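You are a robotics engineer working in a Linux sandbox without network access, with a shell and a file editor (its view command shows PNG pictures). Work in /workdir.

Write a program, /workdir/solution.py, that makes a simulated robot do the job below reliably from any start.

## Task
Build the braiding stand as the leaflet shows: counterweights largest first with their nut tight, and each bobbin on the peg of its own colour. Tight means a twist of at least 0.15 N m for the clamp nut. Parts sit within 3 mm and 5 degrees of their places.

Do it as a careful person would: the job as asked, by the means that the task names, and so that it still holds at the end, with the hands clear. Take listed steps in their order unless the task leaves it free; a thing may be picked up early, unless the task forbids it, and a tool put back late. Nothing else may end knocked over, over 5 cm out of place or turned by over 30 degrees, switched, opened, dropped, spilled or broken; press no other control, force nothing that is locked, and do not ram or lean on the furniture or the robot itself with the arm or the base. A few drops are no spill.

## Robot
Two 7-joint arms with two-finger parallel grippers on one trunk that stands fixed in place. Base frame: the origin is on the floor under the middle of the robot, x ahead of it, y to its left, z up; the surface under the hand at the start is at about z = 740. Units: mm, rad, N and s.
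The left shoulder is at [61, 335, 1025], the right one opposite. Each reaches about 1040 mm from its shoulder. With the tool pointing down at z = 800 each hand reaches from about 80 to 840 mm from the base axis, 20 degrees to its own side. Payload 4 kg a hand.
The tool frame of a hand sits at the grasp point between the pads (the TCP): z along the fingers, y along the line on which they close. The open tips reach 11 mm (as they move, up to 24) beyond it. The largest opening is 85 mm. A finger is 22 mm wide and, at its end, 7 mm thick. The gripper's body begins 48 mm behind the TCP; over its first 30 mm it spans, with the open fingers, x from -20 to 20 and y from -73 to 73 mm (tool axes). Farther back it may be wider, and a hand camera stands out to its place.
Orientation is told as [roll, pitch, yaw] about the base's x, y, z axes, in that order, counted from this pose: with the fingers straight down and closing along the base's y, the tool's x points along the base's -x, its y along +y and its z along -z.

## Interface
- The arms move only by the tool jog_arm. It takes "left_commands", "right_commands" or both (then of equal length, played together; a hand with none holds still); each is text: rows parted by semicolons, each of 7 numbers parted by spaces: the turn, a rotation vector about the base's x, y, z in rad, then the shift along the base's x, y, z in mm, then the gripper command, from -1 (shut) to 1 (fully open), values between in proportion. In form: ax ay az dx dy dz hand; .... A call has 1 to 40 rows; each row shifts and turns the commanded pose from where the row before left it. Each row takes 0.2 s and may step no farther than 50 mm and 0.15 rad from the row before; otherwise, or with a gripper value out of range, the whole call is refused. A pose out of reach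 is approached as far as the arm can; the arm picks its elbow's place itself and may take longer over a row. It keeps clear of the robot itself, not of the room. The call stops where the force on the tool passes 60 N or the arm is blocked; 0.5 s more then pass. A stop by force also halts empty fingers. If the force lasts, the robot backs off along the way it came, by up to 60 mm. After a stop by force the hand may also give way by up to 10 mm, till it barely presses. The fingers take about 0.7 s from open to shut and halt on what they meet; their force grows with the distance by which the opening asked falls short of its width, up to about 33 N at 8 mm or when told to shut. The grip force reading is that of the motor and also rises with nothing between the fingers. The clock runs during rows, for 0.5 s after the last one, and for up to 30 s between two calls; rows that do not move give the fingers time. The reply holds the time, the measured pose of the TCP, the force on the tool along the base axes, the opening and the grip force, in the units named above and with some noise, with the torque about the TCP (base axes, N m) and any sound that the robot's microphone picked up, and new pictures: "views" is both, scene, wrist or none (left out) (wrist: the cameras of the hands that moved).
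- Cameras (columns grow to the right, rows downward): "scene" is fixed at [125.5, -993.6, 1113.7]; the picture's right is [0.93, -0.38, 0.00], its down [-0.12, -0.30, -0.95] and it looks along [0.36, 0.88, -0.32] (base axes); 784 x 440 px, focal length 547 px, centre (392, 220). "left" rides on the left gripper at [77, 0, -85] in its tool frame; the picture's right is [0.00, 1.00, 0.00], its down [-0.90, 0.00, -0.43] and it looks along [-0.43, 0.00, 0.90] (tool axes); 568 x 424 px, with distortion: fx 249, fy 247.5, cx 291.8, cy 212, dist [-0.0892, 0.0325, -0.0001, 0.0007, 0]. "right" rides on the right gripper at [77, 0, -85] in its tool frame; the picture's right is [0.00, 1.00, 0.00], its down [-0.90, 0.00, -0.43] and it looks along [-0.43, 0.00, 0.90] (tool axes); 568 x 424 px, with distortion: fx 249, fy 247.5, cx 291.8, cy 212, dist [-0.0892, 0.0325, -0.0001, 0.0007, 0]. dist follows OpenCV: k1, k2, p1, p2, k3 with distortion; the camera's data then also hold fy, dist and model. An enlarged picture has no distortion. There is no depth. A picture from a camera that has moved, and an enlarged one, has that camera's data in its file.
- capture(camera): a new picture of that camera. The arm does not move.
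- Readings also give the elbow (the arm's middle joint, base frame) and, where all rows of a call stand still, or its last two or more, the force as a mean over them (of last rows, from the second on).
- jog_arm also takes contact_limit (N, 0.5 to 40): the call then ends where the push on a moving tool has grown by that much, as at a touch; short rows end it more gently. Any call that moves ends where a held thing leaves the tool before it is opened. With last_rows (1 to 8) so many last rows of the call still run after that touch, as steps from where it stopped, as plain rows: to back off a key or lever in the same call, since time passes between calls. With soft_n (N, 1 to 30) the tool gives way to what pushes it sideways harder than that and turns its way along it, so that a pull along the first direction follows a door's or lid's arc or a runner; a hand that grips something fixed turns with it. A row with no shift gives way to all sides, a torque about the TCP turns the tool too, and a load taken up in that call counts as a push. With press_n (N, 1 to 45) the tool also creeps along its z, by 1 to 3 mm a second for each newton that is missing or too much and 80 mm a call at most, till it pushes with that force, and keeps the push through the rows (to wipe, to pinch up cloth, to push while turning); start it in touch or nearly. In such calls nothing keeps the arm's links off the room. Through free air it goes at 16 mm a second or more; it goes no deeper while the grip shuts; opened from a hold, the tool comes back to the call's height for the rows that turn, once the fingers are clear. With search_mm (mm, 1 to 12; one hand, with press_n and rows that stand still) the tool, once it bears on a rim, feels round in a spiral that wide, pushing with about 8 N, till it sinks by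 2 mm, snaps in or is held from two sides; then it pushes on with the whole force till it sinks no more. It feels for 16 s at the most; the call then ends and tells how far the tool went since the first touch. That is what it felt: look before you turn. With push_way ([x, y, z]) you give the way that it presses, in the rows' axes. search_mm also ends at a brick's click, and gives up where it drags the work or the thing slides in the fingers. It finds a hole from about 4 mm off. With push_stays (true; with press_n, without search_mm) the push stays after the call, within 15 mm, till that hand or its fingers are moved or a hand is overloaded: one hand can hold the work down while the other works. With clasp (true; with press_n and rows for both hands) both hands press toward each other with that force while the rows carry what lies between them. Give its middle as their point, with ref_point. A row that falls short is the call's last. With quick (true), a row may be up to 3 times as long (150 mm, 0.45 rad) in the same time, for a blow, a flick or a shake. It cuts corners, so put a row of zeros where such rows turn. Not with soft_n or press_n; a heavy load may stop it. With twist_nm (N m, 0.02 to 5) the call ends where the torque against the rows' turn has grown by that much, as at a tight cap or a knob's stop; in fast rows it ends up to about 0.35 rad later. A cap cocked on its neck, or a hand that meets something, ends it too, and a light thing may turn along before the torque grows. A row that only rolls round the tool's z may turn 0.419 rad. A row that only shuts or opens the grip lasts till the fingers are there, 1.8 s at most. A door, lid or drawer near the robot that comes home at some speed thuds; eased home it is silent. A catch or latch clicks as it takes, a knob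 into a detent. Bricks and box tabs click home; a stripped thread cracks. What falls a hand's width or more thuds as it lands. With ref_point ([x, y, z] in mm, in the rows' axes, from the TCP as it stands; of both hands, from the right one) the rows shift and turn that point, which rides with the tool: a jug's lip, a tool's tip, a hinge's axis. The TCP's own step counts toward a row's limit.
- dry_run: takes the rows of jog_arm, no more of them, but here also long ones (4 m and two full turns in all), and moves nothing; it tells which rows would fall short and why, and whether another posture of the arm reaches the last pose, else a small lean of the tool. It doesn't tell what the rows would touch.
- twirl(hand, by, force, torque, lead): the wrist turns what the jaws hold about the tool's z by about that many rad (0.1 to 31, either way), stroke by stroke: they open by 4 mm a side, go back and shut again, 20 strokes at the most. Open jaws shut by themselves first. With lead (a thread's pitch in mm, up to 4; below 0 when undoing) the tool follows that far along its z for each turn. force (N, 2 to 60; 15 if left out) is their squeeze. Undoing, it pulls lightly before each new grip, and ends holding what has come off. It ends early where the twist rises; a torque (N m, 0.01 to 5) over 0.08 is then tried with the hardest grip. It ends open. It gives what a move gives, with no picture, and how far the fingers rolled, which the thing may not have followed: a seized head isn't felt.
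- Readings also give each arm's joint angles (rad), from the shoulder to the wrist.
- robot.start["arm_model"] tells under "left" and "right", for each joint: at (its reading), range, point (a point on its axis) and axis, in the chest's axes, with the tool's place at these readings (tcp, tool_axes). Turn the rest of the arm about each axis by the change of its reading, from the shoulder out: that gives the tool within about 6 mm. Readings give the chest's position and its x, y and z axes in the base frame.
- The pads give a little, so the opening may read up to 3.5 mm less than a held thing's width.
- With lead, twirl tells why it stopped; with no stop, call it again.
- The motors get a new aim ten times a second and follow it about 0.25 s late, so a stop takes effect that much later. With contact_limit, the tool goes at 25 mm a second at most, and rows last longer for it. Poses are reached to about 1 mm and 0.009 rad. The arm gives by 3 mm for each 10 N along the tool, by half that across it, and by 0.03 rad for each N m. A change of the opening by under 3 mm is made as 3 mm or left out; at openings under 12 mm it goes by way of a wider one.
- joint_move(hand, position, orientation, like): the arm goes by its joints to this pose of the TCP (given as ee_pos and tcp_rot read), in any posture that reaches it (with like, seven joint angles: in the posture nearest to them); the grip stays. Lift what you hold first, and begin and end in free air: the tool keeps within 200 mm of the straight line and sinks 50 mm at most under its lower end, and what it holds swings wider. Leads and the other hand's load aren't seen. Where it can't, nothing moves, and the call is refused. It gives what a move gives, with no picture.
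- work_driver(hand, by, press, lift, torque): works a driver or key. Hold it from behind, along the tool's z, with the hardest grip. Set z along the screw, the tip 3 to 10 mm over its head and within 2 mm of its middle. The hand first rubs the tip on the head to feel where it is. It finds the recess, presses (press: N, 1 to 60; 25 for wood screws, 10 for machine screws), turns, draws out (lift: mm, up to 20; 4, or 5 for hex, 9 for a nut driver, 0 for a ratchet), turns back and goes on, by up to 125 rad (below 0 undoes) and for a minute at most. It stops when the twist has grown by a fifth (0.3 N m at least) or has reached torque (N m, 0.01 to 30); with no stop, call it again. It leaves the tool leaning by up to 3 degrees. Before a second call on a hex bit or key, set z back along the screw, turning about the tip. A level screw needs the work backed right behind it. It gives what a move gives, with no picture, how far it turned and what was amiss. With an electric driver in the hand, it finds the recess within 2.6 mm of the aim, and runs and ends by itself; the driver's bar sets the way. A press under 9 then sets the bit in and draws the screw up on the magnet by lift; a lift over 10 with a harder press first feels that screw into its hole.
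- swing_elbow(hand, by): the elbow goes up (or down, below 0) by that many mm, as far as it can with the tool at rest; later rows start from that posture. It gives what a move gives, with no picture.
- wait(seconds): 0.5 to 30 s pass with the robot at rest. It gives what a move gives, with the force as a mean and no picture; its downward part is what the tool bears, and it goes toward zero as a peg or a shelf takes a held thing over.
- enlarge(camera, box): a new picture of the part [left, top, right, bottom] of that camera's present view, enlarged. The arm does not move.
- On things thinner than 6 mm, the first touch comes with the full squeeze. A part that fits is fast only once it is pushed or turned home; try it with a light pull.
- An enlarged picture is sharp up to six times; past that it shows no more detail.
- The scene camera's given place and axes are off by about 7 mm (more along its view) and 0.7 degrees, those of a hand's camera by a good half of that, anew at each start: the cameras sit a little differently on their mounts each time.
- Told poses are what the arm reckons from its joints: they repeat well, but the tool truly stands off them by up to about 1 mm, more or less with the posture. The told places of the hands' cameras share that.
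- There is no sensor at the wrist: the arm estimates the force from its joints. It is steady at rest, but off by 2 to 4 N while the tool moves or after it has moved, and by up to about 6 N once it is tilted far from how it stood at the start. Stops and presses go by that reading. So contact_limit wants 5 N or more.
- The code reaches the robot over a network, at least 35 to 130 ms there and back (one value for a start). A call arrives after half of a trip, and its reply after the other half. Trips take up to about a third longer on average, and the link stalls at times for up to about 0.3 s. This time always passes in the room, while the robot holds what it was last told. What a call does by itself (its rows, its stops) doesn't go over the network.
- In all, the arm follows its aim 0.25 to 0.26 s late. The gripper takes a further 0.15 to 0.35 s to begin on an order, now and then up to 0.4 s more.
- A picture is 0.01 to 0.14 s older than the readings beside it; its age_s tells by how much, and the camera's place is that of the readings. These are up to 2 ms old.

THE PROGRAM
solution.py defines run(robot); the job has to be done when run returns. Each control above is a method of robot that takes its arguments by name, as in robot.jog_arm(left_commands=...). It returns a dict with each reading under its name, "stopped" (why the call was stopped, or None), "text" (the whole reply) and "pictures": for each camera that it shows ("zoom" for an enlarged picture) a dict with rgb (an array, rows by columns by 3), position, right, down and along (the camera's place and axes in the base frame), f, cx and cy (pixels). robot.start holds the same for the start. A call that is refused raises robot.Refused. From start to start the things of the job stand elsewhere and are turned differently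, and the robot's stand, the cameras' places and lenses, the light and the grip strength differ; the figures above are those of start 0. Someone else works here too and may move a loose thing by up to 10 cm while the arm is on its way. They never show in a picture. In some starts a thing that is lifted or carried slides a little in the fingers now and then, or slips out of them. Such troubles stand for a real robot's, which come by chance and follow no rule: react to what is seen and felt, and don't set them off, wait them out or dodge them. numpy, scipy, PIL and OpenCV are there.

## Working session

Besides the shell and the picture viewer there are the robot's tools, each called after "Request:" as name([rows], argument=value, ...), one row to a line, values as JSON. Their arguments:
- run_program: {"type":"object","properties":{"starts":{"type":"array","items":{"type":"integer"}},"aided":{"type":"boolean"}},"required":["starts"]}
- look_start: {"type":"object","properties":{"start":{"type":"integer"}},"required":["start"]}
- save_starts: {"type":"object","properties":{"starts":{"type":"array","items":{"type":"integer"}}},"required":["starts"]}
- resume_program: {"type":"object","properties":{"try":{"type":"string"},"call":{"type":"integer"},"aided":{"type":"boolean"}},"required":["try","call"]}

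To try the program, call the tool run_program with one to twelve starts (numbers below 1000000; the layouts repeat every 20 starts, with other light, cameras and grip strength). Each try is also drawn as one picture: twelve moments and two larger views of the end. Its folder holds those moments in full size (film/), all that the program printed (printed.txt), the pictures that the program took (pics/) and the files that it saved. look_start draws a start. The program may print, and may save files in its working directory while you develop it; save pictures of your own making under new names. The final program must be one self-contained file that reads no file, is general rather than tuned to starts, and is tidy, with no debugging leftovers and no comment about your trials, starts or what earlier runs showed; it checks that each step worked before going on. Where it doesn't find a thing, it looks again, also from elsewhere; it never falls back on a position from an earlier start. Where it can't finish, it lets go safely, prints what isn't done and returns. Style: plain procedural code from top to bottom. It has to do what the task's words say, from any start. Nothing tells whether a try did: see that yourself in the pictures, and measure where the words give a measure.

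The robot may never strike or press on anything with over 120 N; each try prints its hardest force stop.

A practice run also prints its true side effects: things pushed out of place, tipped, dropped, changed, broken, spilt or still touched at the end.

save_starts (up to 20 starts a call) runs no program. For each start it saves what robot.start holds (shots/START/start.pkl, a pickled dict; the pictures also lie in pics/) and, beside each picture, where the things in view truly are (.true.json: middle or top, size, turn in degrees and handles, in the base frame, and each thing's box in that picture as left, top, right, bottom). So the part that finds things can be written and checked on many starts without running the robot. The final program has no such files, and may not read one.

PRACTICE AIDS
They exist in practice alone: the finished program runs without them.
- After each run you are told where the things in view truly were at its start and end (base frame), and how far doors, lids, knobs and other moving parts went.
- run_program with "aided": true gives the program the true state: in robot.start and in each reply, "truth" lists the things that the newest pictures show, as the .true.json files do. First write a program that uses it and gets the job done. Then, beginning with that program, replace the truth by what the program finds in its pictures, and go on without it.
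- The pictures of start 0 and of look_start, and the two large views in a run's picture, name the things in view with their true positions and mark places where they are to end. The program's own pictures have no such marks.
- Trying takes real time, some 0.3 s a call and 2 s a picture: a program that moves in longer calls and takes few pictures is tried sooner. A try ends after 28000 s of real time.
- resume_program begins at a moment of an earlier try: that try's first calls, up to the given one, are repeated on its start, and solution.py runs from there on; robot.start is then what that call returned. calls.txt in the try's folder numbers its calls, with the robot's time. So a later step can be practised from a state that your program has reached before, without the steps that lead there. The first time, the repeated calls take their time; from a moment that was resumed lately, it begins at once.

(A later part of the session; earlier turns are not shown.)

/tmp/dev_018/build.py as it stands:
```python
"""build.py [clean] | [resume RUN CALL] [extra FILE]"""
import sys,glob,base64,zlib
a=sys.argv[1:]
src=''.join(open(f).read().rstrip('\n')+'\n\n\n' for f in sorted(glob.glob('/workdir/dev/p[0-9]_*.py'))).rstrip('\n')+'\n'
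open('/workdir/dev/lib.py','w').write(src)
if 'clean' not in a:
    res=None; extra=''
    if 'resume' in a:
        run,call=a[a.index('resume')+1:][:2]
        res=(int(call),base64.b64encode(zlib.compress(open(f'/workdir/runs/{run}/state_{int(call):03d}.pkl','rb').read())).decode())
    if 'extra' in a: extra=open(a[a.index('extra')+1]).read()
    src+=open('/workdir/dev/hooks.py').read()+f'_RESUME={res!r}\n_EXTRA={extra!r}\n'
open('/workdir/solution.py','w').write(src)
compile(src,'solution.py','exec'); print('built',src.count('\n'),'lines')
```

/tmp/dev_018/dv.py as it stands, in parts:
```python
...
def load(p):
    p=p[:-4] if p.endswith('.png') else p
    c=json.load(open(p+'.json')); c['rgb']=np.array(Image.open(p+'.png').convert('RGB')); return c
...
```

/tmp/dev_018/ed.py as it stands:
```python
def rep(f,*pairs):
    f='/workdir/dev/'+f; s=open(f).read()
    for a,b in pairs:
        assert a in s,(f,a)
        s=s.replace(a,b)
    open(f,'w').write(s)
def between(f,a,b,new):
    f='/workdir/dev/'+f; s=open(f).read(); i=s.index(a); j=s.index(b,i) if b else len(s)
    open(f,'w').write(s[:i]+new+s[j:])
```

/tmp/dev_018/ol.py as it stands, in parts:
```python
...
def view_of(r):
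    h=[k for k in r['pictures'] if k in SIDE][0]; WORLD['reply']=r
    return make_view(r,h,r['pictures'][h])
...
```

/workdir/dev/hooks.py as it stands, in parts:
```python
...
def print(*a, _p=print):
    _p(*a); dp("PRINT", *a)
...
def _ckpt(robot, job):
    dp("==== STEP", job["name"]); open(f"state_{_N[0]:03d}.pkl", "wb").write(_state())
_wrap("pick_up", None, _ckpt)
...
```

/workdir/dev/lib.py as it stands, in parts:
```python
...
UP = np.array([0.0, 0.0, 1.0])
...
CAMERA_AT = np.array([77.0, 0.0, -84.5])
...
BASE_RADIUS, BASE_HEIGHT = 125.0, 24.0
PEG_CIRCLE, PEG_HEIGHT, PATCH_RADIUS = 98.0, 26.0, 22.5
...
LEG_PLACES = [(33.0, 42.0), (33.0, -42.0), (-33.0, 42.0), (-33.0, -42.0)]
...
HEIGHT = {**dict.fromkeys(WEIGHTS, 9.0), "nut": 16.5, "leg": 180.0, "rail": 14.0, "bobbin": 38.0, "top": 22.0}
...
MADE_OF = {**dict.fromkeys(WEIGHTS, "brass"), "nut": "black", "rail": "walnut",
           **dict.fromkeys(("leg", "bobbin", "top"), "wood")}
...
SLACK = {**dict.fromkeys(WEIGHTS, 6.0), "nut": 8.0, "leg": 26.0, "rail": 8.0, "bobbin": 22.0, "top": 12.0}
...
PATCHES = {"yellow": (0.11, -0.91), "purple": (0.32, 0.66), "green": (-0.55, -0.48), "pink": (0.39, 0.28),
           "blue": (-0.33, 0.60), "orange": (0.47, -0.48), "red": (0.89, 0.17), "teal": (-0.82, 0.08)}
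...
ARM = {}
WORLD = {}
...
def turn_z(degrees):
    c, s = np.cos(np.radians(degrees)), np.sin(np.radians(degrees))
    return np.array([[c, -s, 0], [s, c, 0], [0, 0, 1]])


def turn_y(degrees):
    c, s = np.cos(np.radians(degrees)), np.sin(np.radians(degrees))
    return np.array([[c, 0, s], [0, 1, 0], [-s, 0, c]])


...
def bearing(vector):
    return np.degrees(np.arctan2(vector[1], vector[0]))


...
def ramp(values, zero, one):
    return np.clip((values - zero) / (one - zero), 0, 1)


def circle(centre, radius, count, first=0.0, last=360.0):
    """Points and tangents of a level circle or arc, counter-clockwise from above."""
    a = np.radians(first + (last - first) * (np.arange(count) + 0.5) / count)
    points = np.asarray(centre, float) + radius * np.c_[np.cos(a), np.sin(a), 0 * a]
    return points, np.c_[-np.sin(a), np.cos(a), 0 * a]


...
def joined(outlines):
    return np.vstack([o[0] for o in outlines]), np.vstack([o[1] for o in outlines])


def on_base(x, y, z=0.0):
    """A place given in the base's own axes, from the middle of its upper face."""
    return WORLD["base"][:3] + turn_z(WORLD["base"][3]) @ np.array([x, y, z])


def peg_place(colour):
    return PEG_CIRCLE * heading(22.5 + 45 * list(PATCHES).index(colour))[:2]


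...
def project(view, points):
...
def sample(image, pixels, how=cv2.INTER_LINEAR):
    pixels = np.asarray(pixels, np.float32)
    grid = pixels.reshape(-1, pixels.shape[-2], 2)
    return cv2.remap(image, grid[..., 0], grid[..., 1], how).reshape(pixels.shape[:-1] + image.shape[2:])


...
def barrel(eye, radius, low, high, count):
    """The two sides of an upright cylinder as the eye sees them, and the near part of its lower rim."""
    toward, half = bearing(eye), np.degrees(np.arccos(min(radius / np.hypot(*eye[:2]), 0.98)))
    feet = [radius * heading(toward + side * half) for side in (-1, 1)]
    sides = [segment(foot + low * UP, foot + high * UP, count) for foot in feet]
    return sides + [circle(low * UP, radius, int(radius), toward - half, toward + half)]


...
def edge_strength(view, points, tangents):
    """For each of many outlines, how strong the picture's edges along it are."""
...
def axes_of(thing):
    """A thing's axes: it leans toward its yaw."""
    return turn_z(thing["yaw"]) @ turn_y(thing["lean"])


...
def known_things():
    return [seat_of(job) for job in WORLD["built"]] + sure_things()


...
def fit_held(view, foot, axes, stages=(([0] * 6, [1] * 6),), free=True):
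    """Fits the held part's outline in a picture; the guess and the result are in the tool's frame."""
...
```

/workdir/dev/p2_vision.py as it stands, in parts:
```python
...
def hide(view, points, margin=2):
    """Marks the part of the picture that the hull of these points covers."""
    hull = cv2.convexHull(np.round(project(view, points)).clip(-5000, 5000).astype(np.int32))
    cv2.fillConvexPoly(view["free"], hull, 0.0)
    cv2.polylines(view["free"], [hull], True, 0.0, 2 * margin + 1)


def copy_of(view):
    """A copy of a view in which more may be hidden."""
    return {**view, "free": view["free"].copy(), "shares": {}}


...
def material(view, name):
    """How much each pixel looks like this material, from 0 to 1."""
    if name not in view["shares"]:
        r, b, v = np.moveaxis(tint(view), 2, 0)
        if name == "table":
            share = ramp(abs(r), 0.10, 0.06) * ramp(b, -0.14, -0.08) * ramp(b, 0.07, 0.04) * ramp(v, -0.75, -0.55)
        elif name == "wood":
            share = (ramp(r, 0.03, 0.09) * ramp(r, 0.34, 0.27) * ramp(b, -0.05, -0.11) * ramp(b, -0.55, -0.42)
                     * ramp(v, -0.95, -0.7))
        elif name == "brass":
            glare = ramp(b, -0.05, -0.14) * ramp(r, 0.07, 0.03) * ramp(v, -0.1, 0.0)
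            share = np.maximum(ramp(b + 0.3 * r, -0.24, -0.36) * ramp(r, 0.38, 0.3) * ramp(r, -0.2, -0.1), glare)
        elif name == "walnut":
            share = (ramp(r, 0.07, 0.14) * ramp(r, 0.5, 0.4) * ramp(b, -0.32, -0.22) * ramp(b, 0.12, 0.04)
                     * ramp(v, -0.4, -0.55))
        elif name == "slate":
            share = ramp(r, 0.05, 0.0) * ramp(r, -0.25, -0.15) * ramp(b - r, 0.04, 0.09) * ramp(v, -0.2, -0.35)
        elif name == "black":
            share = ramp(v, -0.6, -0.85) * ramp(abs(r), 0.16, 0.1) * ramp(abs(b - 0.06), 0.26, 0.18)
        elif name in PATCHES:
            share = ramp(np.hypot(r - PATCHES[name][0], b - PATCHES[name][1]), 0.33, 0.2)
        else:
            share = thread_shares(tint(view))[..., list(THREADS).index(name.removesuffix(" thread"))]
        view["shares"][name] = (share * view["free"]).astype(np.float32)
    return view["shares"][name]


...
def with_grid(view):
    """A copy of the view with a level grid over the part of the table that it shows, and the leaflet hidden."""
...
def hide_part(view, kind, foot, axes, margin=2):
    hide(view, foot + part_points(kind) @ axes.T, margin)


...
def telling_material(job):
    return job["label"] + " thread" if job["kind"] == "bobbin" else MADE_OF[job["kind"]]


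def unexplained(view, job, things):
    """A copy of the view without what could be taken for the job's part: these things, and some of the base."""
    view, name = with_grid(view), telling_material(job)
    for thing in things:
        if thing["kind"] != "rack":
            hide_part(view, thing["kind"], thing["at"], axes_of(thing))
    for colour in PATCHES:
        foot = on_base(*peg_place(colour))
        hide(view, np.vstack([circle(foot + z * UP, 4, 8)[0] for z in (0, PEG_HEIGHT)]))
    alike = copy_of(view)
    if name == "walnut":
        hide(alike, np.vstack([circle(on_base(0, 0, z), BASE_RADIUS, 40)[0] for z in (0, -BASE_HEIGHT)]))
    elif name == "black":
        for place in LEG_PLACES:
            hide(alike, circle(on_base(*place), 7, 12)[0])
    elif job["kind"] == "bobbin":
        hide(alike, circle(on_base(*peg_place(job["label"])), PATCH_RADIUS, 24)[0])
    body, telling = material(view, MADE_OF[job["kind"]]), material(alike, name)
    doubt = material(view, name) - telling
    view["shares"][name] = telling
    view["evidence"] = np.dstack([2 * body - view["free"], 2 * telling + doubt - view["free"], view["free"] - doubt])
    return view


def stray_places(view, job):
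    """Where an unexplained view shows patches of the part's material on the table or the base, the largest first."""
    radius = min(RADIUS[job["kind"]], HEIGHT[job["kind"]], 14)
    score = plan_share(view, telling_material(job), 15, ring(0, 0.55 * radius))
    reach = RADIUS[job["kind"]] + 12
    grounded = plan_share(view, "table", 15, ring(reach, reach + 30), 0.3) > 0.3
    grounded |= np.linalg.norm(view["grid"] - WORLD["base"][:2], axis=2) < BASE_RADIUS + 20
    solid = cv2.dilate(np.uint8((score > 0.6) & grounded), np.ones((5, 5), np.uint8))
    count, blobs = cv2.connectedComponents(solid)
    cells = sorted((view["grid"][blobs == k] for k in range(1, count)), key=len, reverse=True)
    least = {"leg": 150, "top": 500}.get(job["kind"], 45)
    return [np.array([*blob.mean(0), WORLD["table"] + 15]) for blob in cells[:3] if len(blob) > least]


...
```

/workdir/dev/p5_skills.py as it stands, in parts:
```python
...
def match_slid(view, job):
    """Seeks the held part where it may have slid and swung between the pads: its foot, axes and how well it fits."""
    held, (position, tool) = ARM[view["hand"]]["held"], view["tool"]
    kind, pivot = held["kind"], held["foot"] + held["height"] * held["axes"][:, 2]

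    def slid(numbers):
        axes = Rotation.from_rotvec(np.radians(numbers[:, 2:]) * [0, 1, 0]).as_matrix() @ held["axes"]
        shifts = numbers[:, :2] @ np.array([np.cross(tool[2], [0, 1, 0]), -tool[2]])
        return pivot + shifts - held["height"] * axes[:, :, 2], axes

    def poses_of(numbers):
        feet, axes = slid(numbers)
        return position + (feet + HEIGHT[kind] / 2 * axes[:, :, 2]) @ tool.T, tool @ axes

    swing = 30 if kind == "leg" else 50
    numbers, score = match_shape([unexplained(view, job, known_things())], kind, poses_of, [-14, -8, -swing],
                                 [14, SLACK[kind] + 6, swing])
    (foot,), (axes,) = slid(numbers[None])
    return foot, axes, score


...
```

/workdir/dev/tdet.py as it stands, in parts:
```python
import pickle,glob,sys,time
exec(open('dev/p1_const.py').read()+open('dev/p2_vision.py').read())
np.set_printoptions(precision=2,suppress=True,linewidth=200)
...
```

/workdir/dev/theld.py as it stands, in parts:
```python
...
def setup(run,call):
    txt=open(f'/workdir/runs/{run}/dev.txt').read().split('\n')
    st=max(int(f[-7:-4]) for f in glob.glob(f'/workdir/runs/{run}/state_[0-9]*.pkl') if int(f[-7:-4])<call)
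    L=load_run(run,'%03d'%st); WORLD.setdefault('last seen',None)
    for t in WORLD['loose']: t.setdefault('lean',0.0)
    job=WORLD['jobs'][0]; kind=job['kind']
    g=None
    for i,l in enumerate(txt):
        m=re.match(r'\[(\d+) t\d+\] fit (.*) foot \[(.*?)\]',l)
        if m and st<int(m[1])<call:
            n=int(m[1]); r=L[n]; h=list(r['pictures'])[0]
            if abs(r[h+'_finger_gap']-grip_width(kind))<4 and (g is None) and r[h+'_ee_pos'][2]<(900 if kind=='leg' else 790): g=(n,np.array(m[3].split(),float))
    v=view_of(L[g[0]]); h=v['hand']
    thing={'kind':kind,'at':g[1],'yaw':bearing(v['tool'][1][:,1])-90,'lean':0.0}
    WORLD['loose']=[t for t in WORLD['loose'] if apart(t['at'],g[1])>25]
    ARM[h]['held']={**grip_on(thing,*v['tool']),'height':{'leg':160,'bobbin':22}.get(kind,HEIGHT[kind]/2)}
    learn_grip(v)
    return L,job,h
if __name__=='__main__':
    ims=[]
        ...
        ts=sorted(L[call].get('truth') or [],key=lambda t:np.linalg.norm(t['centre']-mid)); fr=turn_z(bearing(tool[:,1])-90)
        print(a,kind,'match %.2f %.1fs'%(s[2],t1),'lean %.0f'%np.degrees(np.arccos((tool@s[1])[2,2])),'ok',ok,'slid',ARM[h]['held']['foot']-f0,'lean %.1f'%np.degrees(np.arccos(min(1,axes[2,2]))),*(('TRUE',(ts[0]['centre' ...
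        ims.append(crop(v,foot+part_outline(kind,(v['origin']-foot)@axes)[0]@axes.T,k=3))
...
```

View /tmp/a.png

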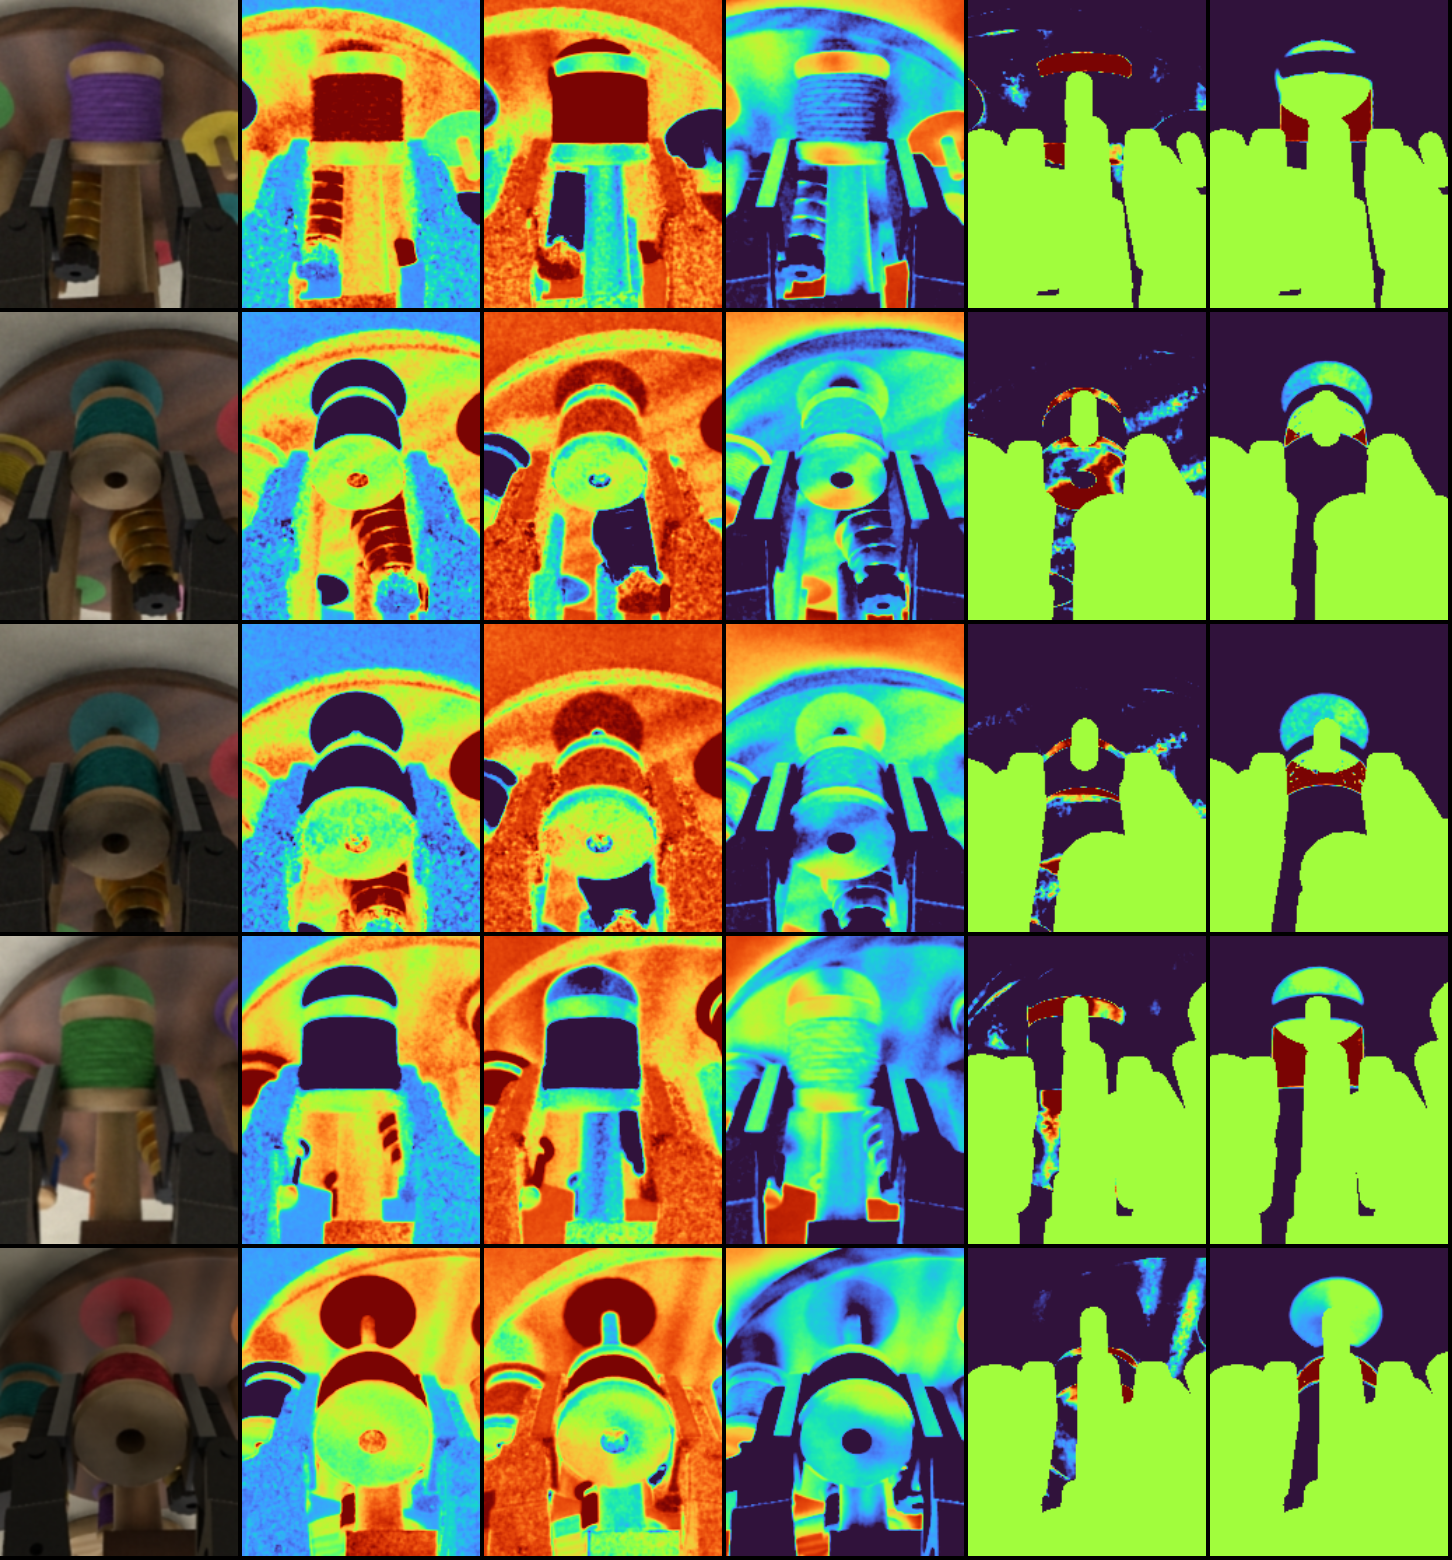

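```bash
cd /workdir; cat > /tmp/e.py <<'E'
exec(open('/workdir/dev/ed.py').read())
between('p2_vision.py','def unexplained(','def stray_places(','''def unexplained(view, job, things, behind=False):
    """A copy of the view with the evidence for the job's part. What could as well be one of these things, or some of
    the base, counts neither way; unless they lie behind the part, they may hide it too."""
    view, name = with_grid(view), telling_material(job)
    others = copy_of(view) if behind else view
    for thing in things:
        if thing["kind"] != "rack" and (not behind or MADE_OF[thing["kind"]] == MADE_OF[job["kind"]]):
            hide_part(others, thing["kind"], thing["at"], axes_of(thing))
    for colour in PATCHES:
        foot = on_base(*peg_place(colour))
        hide(others, np.vstack([circle(foot + z * UP, 4, 8)[0] for z in (0, PEG_HEIGHT)]))
    alike = copy_of(view if behind and job["kind"] == "bobbin" else others)
    if name == "walnut":
        hide(alike, np.vstack([circle(on_base(0, 0, z), BASE_RADIUS, 40)[0] for z in (0, -BASE_HEIGHT)]))
    elif name == "black":
        for place in LEG_PLACES:
            hide(alike, circle(on_base(*place), 7, 12)[0])
    elif job["kind"] == "bobbin":
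        hide(alike, circle(on_base(*peg_place(job["label"])), PATCH_RADIUS, 24)[0])
    body = MADE_OF[job["kind"]].replace("wood", "any wood")
    layers = [material(view, share) * (1 + clear["free"]) - view["free"]
              for share, clear in ((body, others), (name.replace("wood", "any wood"), alike))]
    view["shares"][name] = material(alike, name)
    view["evidence"] = np.dstack([*layers, view["free"] - material(view, name.replace("wood", "any wood")) * (1 - alike["free"])])
    return view


''')
rep('p2_vision.py',('''        elif name == "brass":''','''        elif name == "any wood":
            share = np.maximum(material(view, "wood"), ramp(r, 0.03, 0.09) * ramp(r, 0.34, 0.27)
                               * ramp(b, -0.07, -0.15) * ramp(b, -0.55, -0.42))
        elif name == "brass":'''))
rep('p5_skills.py',('unexplained(view, job, known_things())], kind','unexplained(view, job, known_things(), True)], kind'))
E
python3 /tmp/e.py; python3 dev/build.py; python3 dev/theld.py 018_start46:224 018_start46:276 018_start46:376 018_start46:410 018_start48:344 018_start41:261 018_start43:66
```

```text
built 1955 lines
018_start46:224 bobbin match 0.51 1.4s lean 43 ok True slid [29.18  0.15 10.28] lean 40.5 TRUE [-0.18  0.02  1.31] [ 2.04 -0.14 -1.56] 43 0.8064516129032258
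018_start46:276 bobbin match 0.55 1.3s lean 1 ok True slid [ 3.52  0.08 25.69] lean 0.2 TRUE [-0.89  0.25  2.36] [0.46 0.17 1.03] 0 0.984375
018_start46:376 bobbin match 0.67 1.3s lean 1 ok True slid [-0.49 -0.14  4.12] lean 0.7 TRUE [-2.13  0.05  2.42] [-0.3   0.21  0.62] 0 1.0
018_start46:410 bobbin match 0.41 1.3s lean 0 ok True slid [ 2.87 -0.    8.76] lean 0.8 TRUE [47.23  4.27 27.73] [49.47  4.29 26.  ] 0 0.9666666666666667
018_start48:344 bobbin match 0.48 0.7s lean 22 ok False slid [17.18 -0.02  2.53] lean 22.1 TRUE [ 1.74 -0.94 -6.99] [ 1.74 -0.94 -6.99] 37 None
018_start41:261 bobbin match 0.32 0.7s lean 19 ok True slid [-11.12   0.6    4.79] lean 23.2 TRUE [-8.96 -0.05 10.32] [-8.12 -0.5   5.26] 22 0.6379310344827587
018_start43:66 large weight match 0.78 0.4s lean 28 ok True slid [1.23 0.02 6.19] lean 4.2 TRUE [ 2.99 -0.44 -8.24] [ 0.03 -0.5  -0.83] 9 0.6515151515151515
```

```bash
cd /workdir; cat /tmp/tp1.txt | cut -c1-330; cat > /tmp/t2.py <<'E'
exec(open('/workdir/dev/theld.py').read().replace("__name__=='__main__'","0"))
# list hover pictures
import collections
cases=[]
for d in sorted(glob.glob('/workdir/runs/018_start*')):
    run=d.split('/')[-1]; seen=set(); step=None
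    for l in open(d+'/dev.txt'):
        if '==== STEP' in l: step=l
        m=re.match(r'\[(\d+) t\d+\] held (True|False)',l)
        if m and step not in seen:
            seen.add(step); cases.append((run,int(m[1]),step.split('STEP ')[1].strip(),'SLID' in l or m[2]=='False'))
print(len(cases),collections.Counter(c[2].split()[-1] if 'bobbin' in c[2] else c[2].split()[0] for c in cases))
out=[]
for run,call,name,odd in cases:
    try: L,job,h=setup(run,call)
    except Exception as e: print(run,call,name,repr(e)); continue
    r=L[call]
    out.append((run,call,name,odd,pickle.dumps(({k:v for k,v in WORLD.items() if k!='reply'},ARM)),r))
pickle.dump(out,open('/tmp/heldcases.pkl','wb'))
E
time python3 /tmp/t2.py
```

```text
20 21 largest:1.6 large w:1.7 small w:4.5 smalles:2.9 nut:6.2 leg:0.7 leg:0.7 leg:0.7 leg:0.7 rail:4.7 rail:2.0 purple:1.8 yellow:1.5 teal:0.8 red:7.6 orange:1.5 blue:2.7 pink:1.0 green:7.5 top:4.0
     small we r t-14 c20|smallest r t-4 c10|purple b l t-14 c25|yellow b l t-14 c22|teal bob l t-8 c23|red bobb r t-14 c29|orange b l t-14 c31|blue bob r t4 c22|pink bob l t-4 c16|green bo l t-14 c25 65s
21 23 largest:3.9 large w:1.7 small w:1.4 smalles:1.6 nut:1.0 leg:0.7 leg:0.6 leg:0.6 leg:0.5 rail:2.0 rail:0.9 purple:1.8 yellow:1.8 teal:0.7 red:4.0 orange:4.0 blue:0.5 pink:0.0 green:0.9 top:6.0
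170 Counter({'bobbin': 55, 'leg': 40, 'rail': 16, 'largest': 12, 'large': 12, 'small': 10, 'smallest': 10, 'nut': 10, 'top': 5})
018_start41 123 leg 1 TypeError("'NoneType' object is not subscriptable")
018_start41 136 leg 2 TypeError("'NoneType' object is not subscriptable")
018_start41 153 leg 3 TypeError("'NoneType' object is not subscriptable")
018_start41 166 leg 4 TypeError("'NoneType' object is not subscriptable")
018_start42 138 leg 1 TypeError("'NoneType' object is not subscriptable")
018_start42 155 leg 2 TypeError("'NoneType' object is not subscriptable")
018_start42 172 leg 3 TypeError("'NoneType' object is not subscriptable")
018_start42 288 leg 3 TypeError("'NoneType' object is not subscriptable")
018_start46 117 leg 1 TypeError("'NoneType' object is not subscriptable")
018_start46 133 leg 2 TypeError("'NoneType' object is not subscriptable")
018_start46 147 leg 3 TypeError("'NoneType' object is not subscriptable")
018_start46 160 leg 4 TypeError("'NoneType' object is not subscriptable")
018_start47 125 leg 1 TypeError("'NoneType' object is not subscriptable")
018_start47 141 leg 2 TypeError("'NoneType' object is not subscriptable")
018_start47 155 leg 3 TypeError("'NoneType' object is not subscriptable")
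018_start47 168 leg 4 TypeError("'NoneType' object is not subscriptable")
018_start48 129 leg 1 TypeError("'NoneType' object is not subscriptable")
018_start48 144 leg 2 TypeError("'NoneType' object is not subscriptable")
018_start48 161 leg 3 TypeError("'NoneType' object is not subscriptable")
018_start48 177 leg 4 TypeError("'NoneType' object is not subscriptable")
018_start49 121 leg 1 TypeError("'NoneType' object is not subscriptable")
018_start49 134 leg 2 TypeError("'NoneType' object is not subscriptable")
018_start49 151 leg 3 TypeError("'NoneType' object is not subscriptable")
018_start49 166 leg 4 TypeError("'NoneType' object is not subscriptable")
018_start50 112 leg 1 TypeError("'NoneType' object is not subscriptable")
018_start50 139 leg 1 TypeError("'NoneType' object is not subscriptable")
018_start50 155 leg 1 TypeError("'NoneType' object is not subscriptable")
018_start50 351 leg 1 TypeError("'NoneType' object is not subscriptable")
018_start51 121 leg 1 TypeError("'NoneType' object is not subscriptable")
018_start51 138 leg 2 TypeError("'NoneType' object is not subscriptable")
018_start51 152 leg 3 TypeError("'NoneType' object is not subscriptable")
018_start51 166 leg 4 TypeError("'NoneType' object is not subscriptable")
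018_start52 114 leg 1 TypeError("'NoneType' object is not subscriptable")
018_start52 130 leg 2 TypeError("'NoneType' object is not subscriptable")
018_start52 146 leg 3 TypeError("'NoneType' object is not subscriptable")
018_start52 161 leg 4 TypeError("'NoneType' object is not subscriptable")
018_start53 115 leg 1 TypeError("'NoneType' object is not subscriptable")
018_start53 130 leg 2 TypeError("'NoneType' object is not subscriptable")
018_start53 143 leg 3 TypeError("'NoneType' object is not subscriptable")
018_start53 160 leg 4 TypeError("'NoneType' object is not subscriptable")
real	0m36.299s
user	0m31.025s
sys	0m3.274s
```

```bash
cd /workdir; sed -i "s/(900 if kind=='leg' else 790)/(930 if kind=='leg' else 790)/" dev/theld.py; python3 /tmp/t2.py; cat > /tmp/t3.py <<'E'
exec(open('/workdir/dev/ol.py').read())
C=pickle.load(open('/tmp/heldcases.pkl','rb'))
def load_case(c):
    w,a=pickle.loads(c[4]); WORLD.clear(); WORLD.update(w); ARM.update(a); v=view_of(c[5]); return v,WORLD['jobs'][0],v['hand']
if __name__=='__main__':
  # bobbin: where are the flange/thread edges?
  res=[]
  for c in C:
    if 'bobbin' not in c[2] or c[3]: continue
    v,job,h=load_case(c); f,a,e=fit_held(v,*ARM[h]['held']['looks'][:2]); pos,tool=v['tool']; foot,axes=pos+tool@f,tool@a
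    eye=(v['origin']-foot)@axes; toward=bearing(eye); row=[]
    for z0,r in ((6.5,17.3),(31.5,18)):
        zs=np.arange(z0-4,z0+4,0.25); s=[]
        for z in zs:
            p,t=circle(z*UP,r,12,toward-45,toward+45); px=project(v,foot+p@axes.T)
            al=project(v,foot+(p+0.05*t)@axes.T)-px; al/=np.linalg.norm(al,axis=1,keepdims=True); n=np.c_[-al[:,1],al[:,0]]
            s.append(np.linalg.norm(sample(v['image'],px+0.5*n)-sample(v['image'],px-0.5*n),axis=1).mean())
        row+=[zs[np.argmax(s)],max(s)]
    res.append(row+[np.degrees(np.arctan2(np.hypot(*eye[:2]),eye[2]-19))])
  print(np.array(res)[::3]); print(np.median(res,0))
E
python3 /tmp/t3.py
```

```text
170 Counter({'bobbin': 55, 'leg': 40, 'rail': 16, 'largest': 12, 'large': 12, 'small': 10, 'smallest': 10, 'nut': 10, 'top': 5})
[[ 8.   39.09 32.5  34.15 51.03]
 [ 8.25 19.82 32.5  34.67 49.55]
 [ 8.   34.84 32.5  39.79 51.45]
 [ 8.25 33.15 32.25 38.79 53.24]
 [ 8.25 39.   32.5  39.8  52.31]
 [ 8.75 23.23 33.   33.92 39.52]
 [ 8.25 16.31 33.25 12.66 39.13]
 [ 8.25 15.76 32.25 23.85 53.59]
 [ 8.25 32.58 32.5  39.27 51.87]
 [ 8.25 29.74 32.75 45.04 44.76]
 [ 8.25 35.57 33.   54.19 44.59]
 [ 8.   37.68 32.5  41.51 52.67]
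 [ 8.25 34.44 32.5  45.14 50.97]
 [ 8.5  10.83 33.25 21.34 41.47]
 [ 8.25 10.44 33.   21.15 44.11]
 [ 8.25 19.02 32.25 26.76 53.34]
 [ 8.25 37.   32.5  36.92 53.17]]
[ 8.25 29.09 32.5  33.92 50.09]
```

```bash
cd /workdir; cat > /tmp/t4.py <<'E'
exec(open('/tmp/t3.py').read().replace("__name__=='__main__'","0"))
_po=part_outline
def part_outline(kind,eye):
    if kind=='bobbin':
        r,h=18,38
        return joined([circle((h - 1.3) * UP, r, 40), circle(h * UP, 4.4, 20),barrel(eye, r, 1, 4, 1)[2],barrel(eye,r,32.5,33,1)[2]]+barrel(eye,17.3,8.2,30,5))
    return _po(kind,eye)
def slid_guesses(view):
    held,(position,tool)=ARM[view['hand']]['held'],view['tool']
    kind=held['kind']; middle=held['foot']+held['height']*held['axes'][:,2]
    sight=(middle-CAMERA_AT)*[1,0,1]; sight/=np.linalg.norm(sight)
    shifts=np.array([a*np.cross(sight,[0,1,0])+b*sight for a in np.arange(-36,36,0.8) for b in np.arange(-36,36,3)])
    drop=-(shifts@tool[2]); ahead=shifts@np.cross(tool[2],[0,1,0])
    shifts=shifts[(drop>-8)&(drop<SLACK[kind]+8)&(abs(ahead)<14)]
    out=[]
    for swing in (np.arange(-30,31,1) if kind=='leg' else np.arange(-51,52,3)):
        axes=turn_y(swing)@held['axes']; feet=middle+shifts-held['height']*axes[:,2]
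        pts,tan=part_outline(kind,(CAMERA_AT-feet.mean(0))@axes)
        m=edge_strength(view,position+(feet[:,None]+pts@axes.T)@tool.T,tan@axes.T@tool.T)
        out.append((m.max(),swing,feet[m.argmax()],axes))
    return sorted(out,key=lambda o:-o[0])
if __name__=='__main__':
  for c in C[int(sys.argv[1])::2]:
    v,job,h=load_case(c); held=ARM[h]['held']; kind=job['kind']; pos,tool=v['tool']
    t0=time.time(); G=slid_guesses(v); dt=time.time()-t0
    stages=[([0.5, 0, 1, 0, 1.5, 0], [0.5] * 4 + [0.5] * 2)]
    fits=[fit_held(v,g[2],g[3],stages) for g in G[:1]]
    f=max(fits,key=lambda f:f[2]); ref=fit_held(v,*held['looks'][:2])
    mid=lambda f:f[0]+f[1][:,2]*HEIGHT[kind]/2
    d=mid(f)-mid(ref); lean=np.degrees(np.arccos(min(1,(tool@f[1])[2,2])))
    m=pos+tool@mid(f); ts=sorted(c[5].get('truth') or [],key=lambda t:np.linalg.norm(t['centre']-m)); fr=turn_z(bearing(tool[:,1])-90)
    if c[3] or np.linalg.norm(d)>2.5 or lean>4: print(c[0][4:],c[1],c[2],'ODD' if c[3] else '','merit %.2f swing %d edge %.2f ref %.2f'%(G[0][0],G[0][1],f[2],ref[2]),d,'lean %.1f'%lean,'TRUE',(ts[0]['centre']-m)@fr,ts[0]['tilt'],'%.1fs'%dt,flush=True)
E
(python3 /tmp/t4.py 1 > /tmp/o1.txt &); python3 /tmp/t4.py 0; sleep 10; cat /tmp/o1.txt
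```

```text
start41 107 nut  merit 0.67 swing 51 edge 0.79 ref 0.95 [-6.76 -0.04 -1.33] lean 50.1 TRUE [ -6.96  -0.67 -39.46] 0 0.5s
start41 136 leg 2  merit 0.59 swing -1 edge 0.81 ref 0.86 [ 1.3   0.01 -2.38] lean 1.2 TRUE [ 2.66 -0.49 -4.4 ] 1 1.3s
start41 166 leg 4  merit 0.56 swing -1 edge 0.83 ref 0.86 [ 1.55  0.14 -3.62] lean 0.7 TRUE [ 2.72 -0.97 -5.82] 0 1.1s
start41 261 red bobbin ODD merit 0.58 swing -45 edge 0.56 ref 0.40 [-2.03  0.44 -5.47] lean 45.5 TRUE [-6.27  0.04 -2.7 ] 22 0.9s
start42 119 nut  merit 0.71 swing 51 edge 0.52 ref 0.79 [-6.73  0.05 -0.83] lean 49.8 TRUE [ -8.49  -0.15 -39.72] 0 0.3s
start42 288 leg 3  merit 0.51 swing 2 edge 0.73 ref 0.73 [-0.98  0.08  2.91] lean 1.7 TRUE [-1.39 -0.07  4.82] 0 1.0s
start43 66 large weight ODD merit 0.61 swing 6 edge 0.75 ref 0.16 [1.92 0.36 6.62] lean 7.3 TRUE [-0.71 -0.59  1.45] 9 0.5s
start46 80 smallest weight  merit 0.72 swing -3 edge 0.91 ref 0.87 [-0.21  0.01  0.12] lean 4.3 TRUE [-0.43 -0.7  -0.02] 0 0.4s
start46 224 purple bobbin ODD merit 0.63 swing 36 edge 0.76 ref 0.42 [19.19  0.15 17.05] lean 38.8 TRUE [ 1.63  0.02 -1.35] 43 0.8s
start46 260 yellow bobbin  merit 0.52 swing -36 edge 0.63 ref 0.93 [-14.36   0.06   0.17] lean 37.1 TRUE [-14.67   0.23   0.26] 0 0.6s
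start46 376 teal bobbin ODD merit 0.64 swing 0 edge 1.00 ref 0.45 [-2.97 -0.25  5.77] lean 0.6 TRUE [-0.53  0.19  0.82] 0 0.7s
start46 410 orange bobbin ODD merit 0.61 swing 0 edge 1.00 ref 0.36 [1.95 0.13 8.8 ] lean 0.8 TRUE [49.47  4.27 25.99] 0 0.8s
start48 110 nut  merit 0.58 swing 45 edge 0.56 ref 0.80 [-4.6   0.04 -3.7 ] lean 45.9 TRUE [ -2.89   0.49 -42.84] 0 0.3s
start48 280 red bobbin  merit 0.59 swing -45 edge 0.52 ref 1.00 [ 6.42 -0.06 -5.82] lean 44.0 TRUE [ 8.67  0.3  -4.6 ] 1 0.6s
start48 344 green bobbin ODD merit 0.62 swing 30 edge 0.76 ref 0.26 [11.23 -0.46 13.73] lean 31.1 TRUE [-1.47 -1.13  1.64] 37 0.6s
start49 151 leg 3  merit 0.51 swing -1 edge 0.77 ref 0.80 [ 1.32  0.04 -2.39] lean 1.2 TRUE [ 2.12  0.33 -2.35] 1 1.0s
start49 299 pink bobbin  merit 0.58 swing -45 edge 0.36 ref 0.84 [ 1.1  -0.14  1.17] lean 45.0 TRUE [ 46.98 -33.6   19.68] 0 0.6s
start50 112 leg 1 ODD merit 0.51 swing 1 edge 0.83 ref 0.81 [-2.37  0.06  3.34] lean 0.3 TRUE [0.31 0.08 3.09] 0 1.2s
start50 155 leg 1 ODD merit 0.45 swing -22 edge 0.32 ref 0.27 [-45.59   1.95  11.86] lean 23.7 TRUE [-33.96  -0.69  24.09] 6 1.2s
start51 138 leg 2  merit 0.65 swing -1 edge 0.83 ref 0.89 [ 1.3   0.02 -2.65] lean 0.6 TRUE [ 1.83 -0.01 -4.4 ] 0 1.3s
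start51 166 leg 4  merit 0.61 swing -1 edge 0.83 ref 0.90 [ 1.8   0.1  -2.95] lean 0.9 TRUE [ 1.68 -0.14 -3.69] 0 1.1s
start52 32 largest weight  merit 0.68 swing -45 edge 0.68 ref 0.79 [-4.95  0.01  0.62] lean 46.6 TRUE [-5.23  0.58  1.33] 1 0.5s
start52 92 nut  merit 0.63 swing 45 edge 0.57 ref 0.91 [-11.78   0.06   3.66] lean 45.3 TRUE [-10.6    1.13 -35.47] 0 0.4s
start53 32 largest weight  merit 0.70 swing -48 edge 0.55 ref 0.87 [-1.75  0.04 -4.58] lean 47.8 TRUE [-1.66  0.46 -3.82] 0 0.3s
start53 95 nut  merit 0.71 swing 48 edge 0.54 ref 0.74 [-6.42  0.01 -1.82] lean 48.8 TRUE [ -6.51   0.61 -39.76] 0 0.2s
start53 130 leg 2  merit 0.53 swing -1 edge 0.77 ref 0.79 [ 2.13  0.02 -4.65] lean 1.2 TRUE [ 3.82  1.08 -6.2 ] 0 0.7s
start53 160 leg 4  merit 0.49 swing -1 edge 0.83 ref 0.86 [ 1.89  0.13 -3.82] lean 1.1 TRUE [ 3.67  0.22 -4.65] 1 0.7s
start41 80 smallest weight  merit 0.70 swing 36 edge 0.88 ref 0.94 [-13.8   -0.06  -3.09] lean 35.2 TRUE [-12.87  -0.14  -5.95] 0 0.2s
start42 100 smallest weight  merit 0.65 swing -6 edge 0.91 ref 0.79 [-0.72  0.06  1.24] lean 4.4 TRUE [-1.26  0.63  1.49] 1 0.2s
start42 172 leg 3  merit 0.46 swing -1 edge 0.85 ref 0.84 [ 1.29 -0.11 -2.34] lean 1.0 TRUE [ 1.52  0.19 -2.65] 0 1.2s
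start46 32 largest weight  merit 0.68 swing -48 edge 0.71 ref 0.84 [-5.06 -0.06  0.56] lean 48.4 TRUE [-4.47 -0.14  0.3 ] 0 0.2s
start46 93 nut  merit 0.54 swing 48 edge 0.53 ref 0.83 [ 0.06 -0.05 -8.07] lean 46.8 TRUE [ -0.84  -1.74 -46.42] 0 0.3s
start46 133 leg 2  merit 0.52 swing -1 edge 0.82 ref 0.93 [ 1.59  0.04 -2.5 ] lean 1.0 TRUE [ 1.5   0.82 -2.71] 1 1.3s
start46 276 teal bobbin ODD merit 0.69 swing 0 edge 0.99 ref 0.35 [ 2.7   0.39 26.89] lean 0.1 TRUE [0.03 0.17 1.42] 0 0.5s
start47 109 nut  merit 0.54 swing 51 edge 0.53 ref 0.87 [13.89  0.17 14.81] lean 57.7 TRUE [ 14.69  -0.86 -23.33] 0 0.3s
start47 141 leg 2  merit 0.59 swing -1 edge 0.77 ref 0.82 [ 2.41 -0.21 -4.58] lean 1.4 TRUE [ 3.53 -0.26 -6.02] 0 1.2s
start47 230 yellow bobbin  merit 0.58 swing -48 edge 0.74 ref 0.86 [-4.55  0.17  7.52] lean 46.8 TRUE [-6.17 -0.85  6.57] 0 0.5s
start48 327 pink bobbin  merit 0.63 swing -33 edge 0.63 ref 0.89 [-14.65   0.22  -1.03] lean 33.3 TRUE [-63.95 -32.65  19.49] 0 0.6s
start49 32 largest weight  merit 0.69 swing -48 edge 0.68 ref 0.86 [-1.64  0.09 -4.43] lean 46.0 TRUE [-2.02 -0.2  -3.54] 0 0.3s
start49 102 nut  merit 0.66 swing 51 edge 0.58 ref 0.93 [-8.88  0.01  2.12] lean 50.1 TRUE [ -7.84  -0.58 -37.18] 0 0.3s
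start49 134 leg 2  merit 0.52 swing -1 edge 0.76 ref 0.74 [ 1.95 -0.05 -3.6 ] lean 0.9 TRUE [ 3.41  0.17 -4.63] 1 1.1s
start49 166 leg 4  merit 0.45 swing -1 edge 0.67 ref 0.64 [ 2.38 -0.11 -4.89] lean 1.3 TRUE [ 2.84 -0.13 -4.85] 0 0.9s
start49 224 yellow bobbin  merit 0.60 swing -48 edge 0.65 ref 0.97 [-6.11 -0.2   7.53] lean 48.2 TRUE [-6.74  1.54  7.88] 0 0.6s
start50 94 nut  merit 0.56 swing -3 edge 0.88 ref 0.93 [-2.58 -0.05  2.63] lean 1.4 TRUE [ -3.08  -0.89 -35.31] 0 0.4s
start50 139 leg 1 ODD merit 0.46 swing -22 edge 0.69 ref 0.22 [-42.56   1.54  -2.1 ] lean 23.7 TRUE [-33.47  -0.24  10.7 ] 7 0.9s
start50 351 leg 1 ODD merit 0.41 swing -29 edge 0.41 ref 0.25 [-47.3    0.43  12.34] lean 29.3 TRUE [-33.19   1.26  24.07] 7 0.8s
start51 121 leg 1  merit 0.65 swing -1 edge 0.86 ref 0.93 [ 1.38 -0.03 -2.8 ] lean 0.8 TRUE [ 1.99 -0.93 -4.39] 0 1.0s
start52 114 leg 1  merit 0.53 swing 1 edge 0.79 ref 0.90 [ 0.76 -0.02 -7.48] lean 0.6 TRUE [ 1.84  0.49 -8.25] 0 0.9s
start53 238 teal bobbin  merit 0.64 swing -33 edge 0.51 ref 0.96 [-3.16  0.25 10.86] lean 33.7 TRUE [-5.41  0.07 10.68] 0 0.6s
```

```bash
cd /workdir; cat > /tmp/t5.py <<'E'
exec(open('/tmp/t4.py').read().replace("__name__=='__main__'","0"))
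def slid_guess(view, swings):
    held,(position,tool)=ARM[view['hand']]['held'],view['tool']
    kind=held['kind']; middle=held['foot']+held['height']*held['axes'][:,2]
    sight=(middle-CAMERA_AT)*[1,0,1]; sight/=np.linalg.norm(sight)
    shifts=np.array([a*np.cross(sight,[0,1,0])+b*sight for a in np.arange(-36,36,0.8) for b in np.arange(-36,36,3)])
    drop=-(shifts@tool[2]); ahead=shifts@np.cross(tool[2],[0,1,0])
    shifts=shifts[(drop>-8)&(drop<SLACK[kind]+8)&(abs(ahead)<14)]
    out=[]
    for swing in swings:
        axes=turn_y(swing)@held['axes']; feet=middle+shifts-held['height']*axes[:,2]
        pts,tan=part_outline(kind,(CAMERA_AT-feet.mean(0))@axes)
        m=edge_strength(view,position+(feet[:,None]+pts@axes.T)@tool.T,tan@axes.T@tool.T)
        out.append((m.max(),swing,feet[m.argmax()],axes))
    return max(out,key=lambda o:o[0])
if __name__=='__main__':
  for c in C[int(sys.argv[1])::2]:
    v,job,h=load_case(c); held=ARM[h]['held']; kind=job['kind']; pos,tool=v['tool']
    t0=time.time(); G=[slid_guess(v,s) for s in (np.arange(-49,50,3).reshape(11,3)*(0.2 if kind=='leg' else 1))]
    stages=[([0.5, 0, 1, 0, 1.5*(0.2 if kind=='leg' else 1), 0], [0.5] * 4 + [0.5*(0.2 if kind=='leg' else 1)] * 2)]
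    fits=[(*fit_held(v,g[2],g[3],stages),g) for g in G]; dt=time.time()-t0
    f=max(fits,key=lambda f:f[2]-0.003*abs(f[3][1])*(5 if kind=='leg' else 1)); ref=fit_held(v,*held['looks'][:2])
    mid=lambda f:f[0]+f[1][:,2]*HEIGHT[kind]/2
    d=mid(f)-mid(ref); lean=np.degrees(np.arccos(min(1,(tool@f[1])[2,2])))
    m=pos+tool@mid(f); ts=sorted(c[5].get('truth') or [],key=lambda t:np.linalg.norm(t['centre']-m)); fr=turn_z(bearing(tool[:,1])-90)
    if c[3] or np.linalg.norm(d)>2.5 or lean>4: print(c[0][4:],c[1],c[2],'ODD' if c[3] else '','merit %.2f swing %d edge %.2f ref %.2f'%(f[3][0],f[3][1],f[2],ref[2]),d,'lean %.1f'%lean,'TRUE',(ts[0]['centre']-m)@fr,ts[0]['tilt'],'%.1fs'%dt,flush=True)
E
(python3 /tmp/t5.py 1 > /tmp/o1.txt &); python3 /tmp/t5.py 0; sleep 15; cat /tmp/o1.txt
```

```text
[[ 8.   39.09 32.5  34.15 51.03]
 [ 8.25 19.82 32.5  34.67 49.55]
 [ 8.   34.84 32.5  39.79 51.45]
 [ 8.25 33.15 32.25 38.79 53.24]
 [ 8.25 39.   32.5  39.8  52.31]
 [ 8.75 23.23 33.   33.92 39.52]
 [ 8.25 16.31 33.25 12.66 39.13]
 [ 8.25 15.76 32.25 23.85 53.59]
 [ 8.25 32.58 32.5  39.27 51.87]
 [ 8.25 29.74 32.75 45.04 44.76]
 [ 8.25 35.57 33.   54.19 44.59]
 [ 8.   37.68 32.5  41.51 52.67]
 [ 8.25 34.44 32.5  45.14 50.97]
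 [ 8.5  10.83 33.25 21.34 41.47]
 [ 8.25 10.44 33.   21.15 44.11]
 [ 8.25 19.02 32.25 26.76 53.34]
 [ 8.25 37.   32.5  36.92 53.17]]
[ 8.25 29.09 32.5  33.92 50.09]
start41 261 red bobbin ODD merit 0.53 swing -22 edge 0.90 ref 0.40 [ 4.6   0.57 -3.24] lean 22.2 TRUE [-0.38 -0.12  1.07] 22 4.1s
start42 155 leg 2  merit 0.51 swing 1 edge 0.74 ref 0.72 [-1.53  0.05  2.66] lean 0.6 TRUE [-2.03  0.12  3.32] 0 3.8s
start43 66 large weight ODD merit 0.54 swing 14 edge 0.83 ref 0.16 [2.86 0.33 4.83] lean 9.8 TRUE [ 0.36 -0.55 -0.27] 9 2.9s
start46 80 smallest weight  merit 0.72 swing -7 edge 0.96 ref 0.87 [-0.84 -0.01  1.1 ] lean 4.5 TRUE [-1.06 -0.68  0.97] 0 3.7s
start46 117 leg 1  merit 0.63 swing 1 edge 0.88 ref 0.85 [-1.62  0.2   2.73] lean 0.4 TRUE [-0.24  0.1   1.3 ] 0 4.0s
start46 224 purple bobbin ODD merit 0.60 swing 41 edge 0.80 ref 0.42 [19.39  0.02 16.94] lean 39.7 TRUE [ 1.84  0.15 -1.41] 43 4.9s
start46 376 teal bobbin ODD merit 0.65 swing -1 edge 1.00 ref 0.45 [-2.98 -0.24  5.78] lean 0.6 TRUE [-0.53  0.18  0.83] 0 3.8s
start46 410 orange bobbin ODD merit 0.62 swing -1 edge 1.00 ref 0.36 [1.93 0.13 8.82] lean 0.8 TRUE [49.45  4.27 26.01] 0 4.0s
start48 344 green bobbin ODD merit 0.60 swing 29 edge 0.74 ref 0.26 [11.22 -0.47 13.73] lean 31.0 TRUE [-1.48 -1.13  1.64] 37 4.4s
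start50 112 leg 1 ODD merit 0.50 swing -1 edge 0.84 ref 0.81 [ 2.61 -0.02 -3.67] lean 1.3 TRUE [ 3.44  0.15 -4.92] 0 3.5s
start50 155 leg 1 ODD merit 0.35 swing -5 edge 0.57 ref 0.27 [-9.29  1.65  1.49] lean 5.4 TRUE [-1.19 -0.35  5.36] 6 3.6s
[[ 8.   39.09 32.5  34.15 51.03]
 [ 8.25 19.82 32.5  34.67 49.55]
 [ 8.   34.84 32.5  39.79 51.45]
 [ 8.25 33.15 32.25 38.79 53.24]
 [ 8.25 39.   32.5  39.8  52.31]
 [ 8.75 23.23 33.   33.92 39.52]
 [ 8.25 16.31 33.25 12.66 39.13]
 [ 8.25 15.76 32.25 23.85 53.59]
 [ 8.25 32.58 32.5  39.27 51.87]
 [ 8.25 29.74 32.75 45.04 44.76]
 [ 8.25 35.57 33.   54.19 44.59]
 [ 8.   37.68 32.5  41.51 52.67]
 [ 8.25 34.44 32.5  45.14 50.97]
 [ 8.5  10.83 33.25 21.34 41.47]
 [ 8.25 10.44 33.   21.15 44.11]
 [ 8.25 19.02 32.25 26.76 53.34]
 [ 8.25 37.   32.5  36.92 53.17]]
[ 8.25 29.09 32.5  33.92 50.09]
start46 93 nut  merit 0.52 swing -10 edge 0.88 ref 0.83 [-6.4  -0.03  6.77] lean 8.1 TRUE [ -7.37  -1.73 -31.61] 0 3.3s
start46 276 teal bobbin ODD merit 0.69 swing -1 edge 0.98 ref 0.35 [ 2.71  0.38 26.89] lean 0.1 TRUE [0.03 0.18 1.42] 0 4.9s
start47 141 leg 2  merit 0.58 swing 0 edge 0.76 ref 0.82 [ 2.31 -0.19 -4.4 ] lean 1.3 TRUE [ 3.44 -0.28 -5.84] 0 3.8s
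start47 168 leg 4  merit 0.53 swing -1 edge 0.80 ref 0.84 [ 1.85 -0.04 -2.83] lean 1.2 TRUE [ 3.06  0.13 -4.57] 0 4.0s
start49 134 leg 2  merit 0.52 swing 0 edge 0.77 ref 0.74 [ 1.55 -0.06 -2.78] lean 0.6 TRUE [ 3.01  0.17 -3.81] 1 3.5s
start49 166 leg 4  merit 0.45 swing -1 edge 0.72 ref 0.64 [ 3.3  -0.12 -6.94] lean 1.6 TRUE [ 3.76 -0.12 -6.9 ] 0 4.6s
start50 139 leg 1 ODD merit 0.30 swing -5 edge 0.54 ref 0.22 [-10.58   1.86   1.34] lean 6.6 TRUE [-1.61 -0.54  6.34] 7 2.4s
start50 351 leg 1 ODD merit 0.30 swing -7 edge 0.50 ref 0.25 [-19.6    0.54   5.41] lean 8.7 TRUE [-7.89  1.2  10.84] 7 2.4s
```

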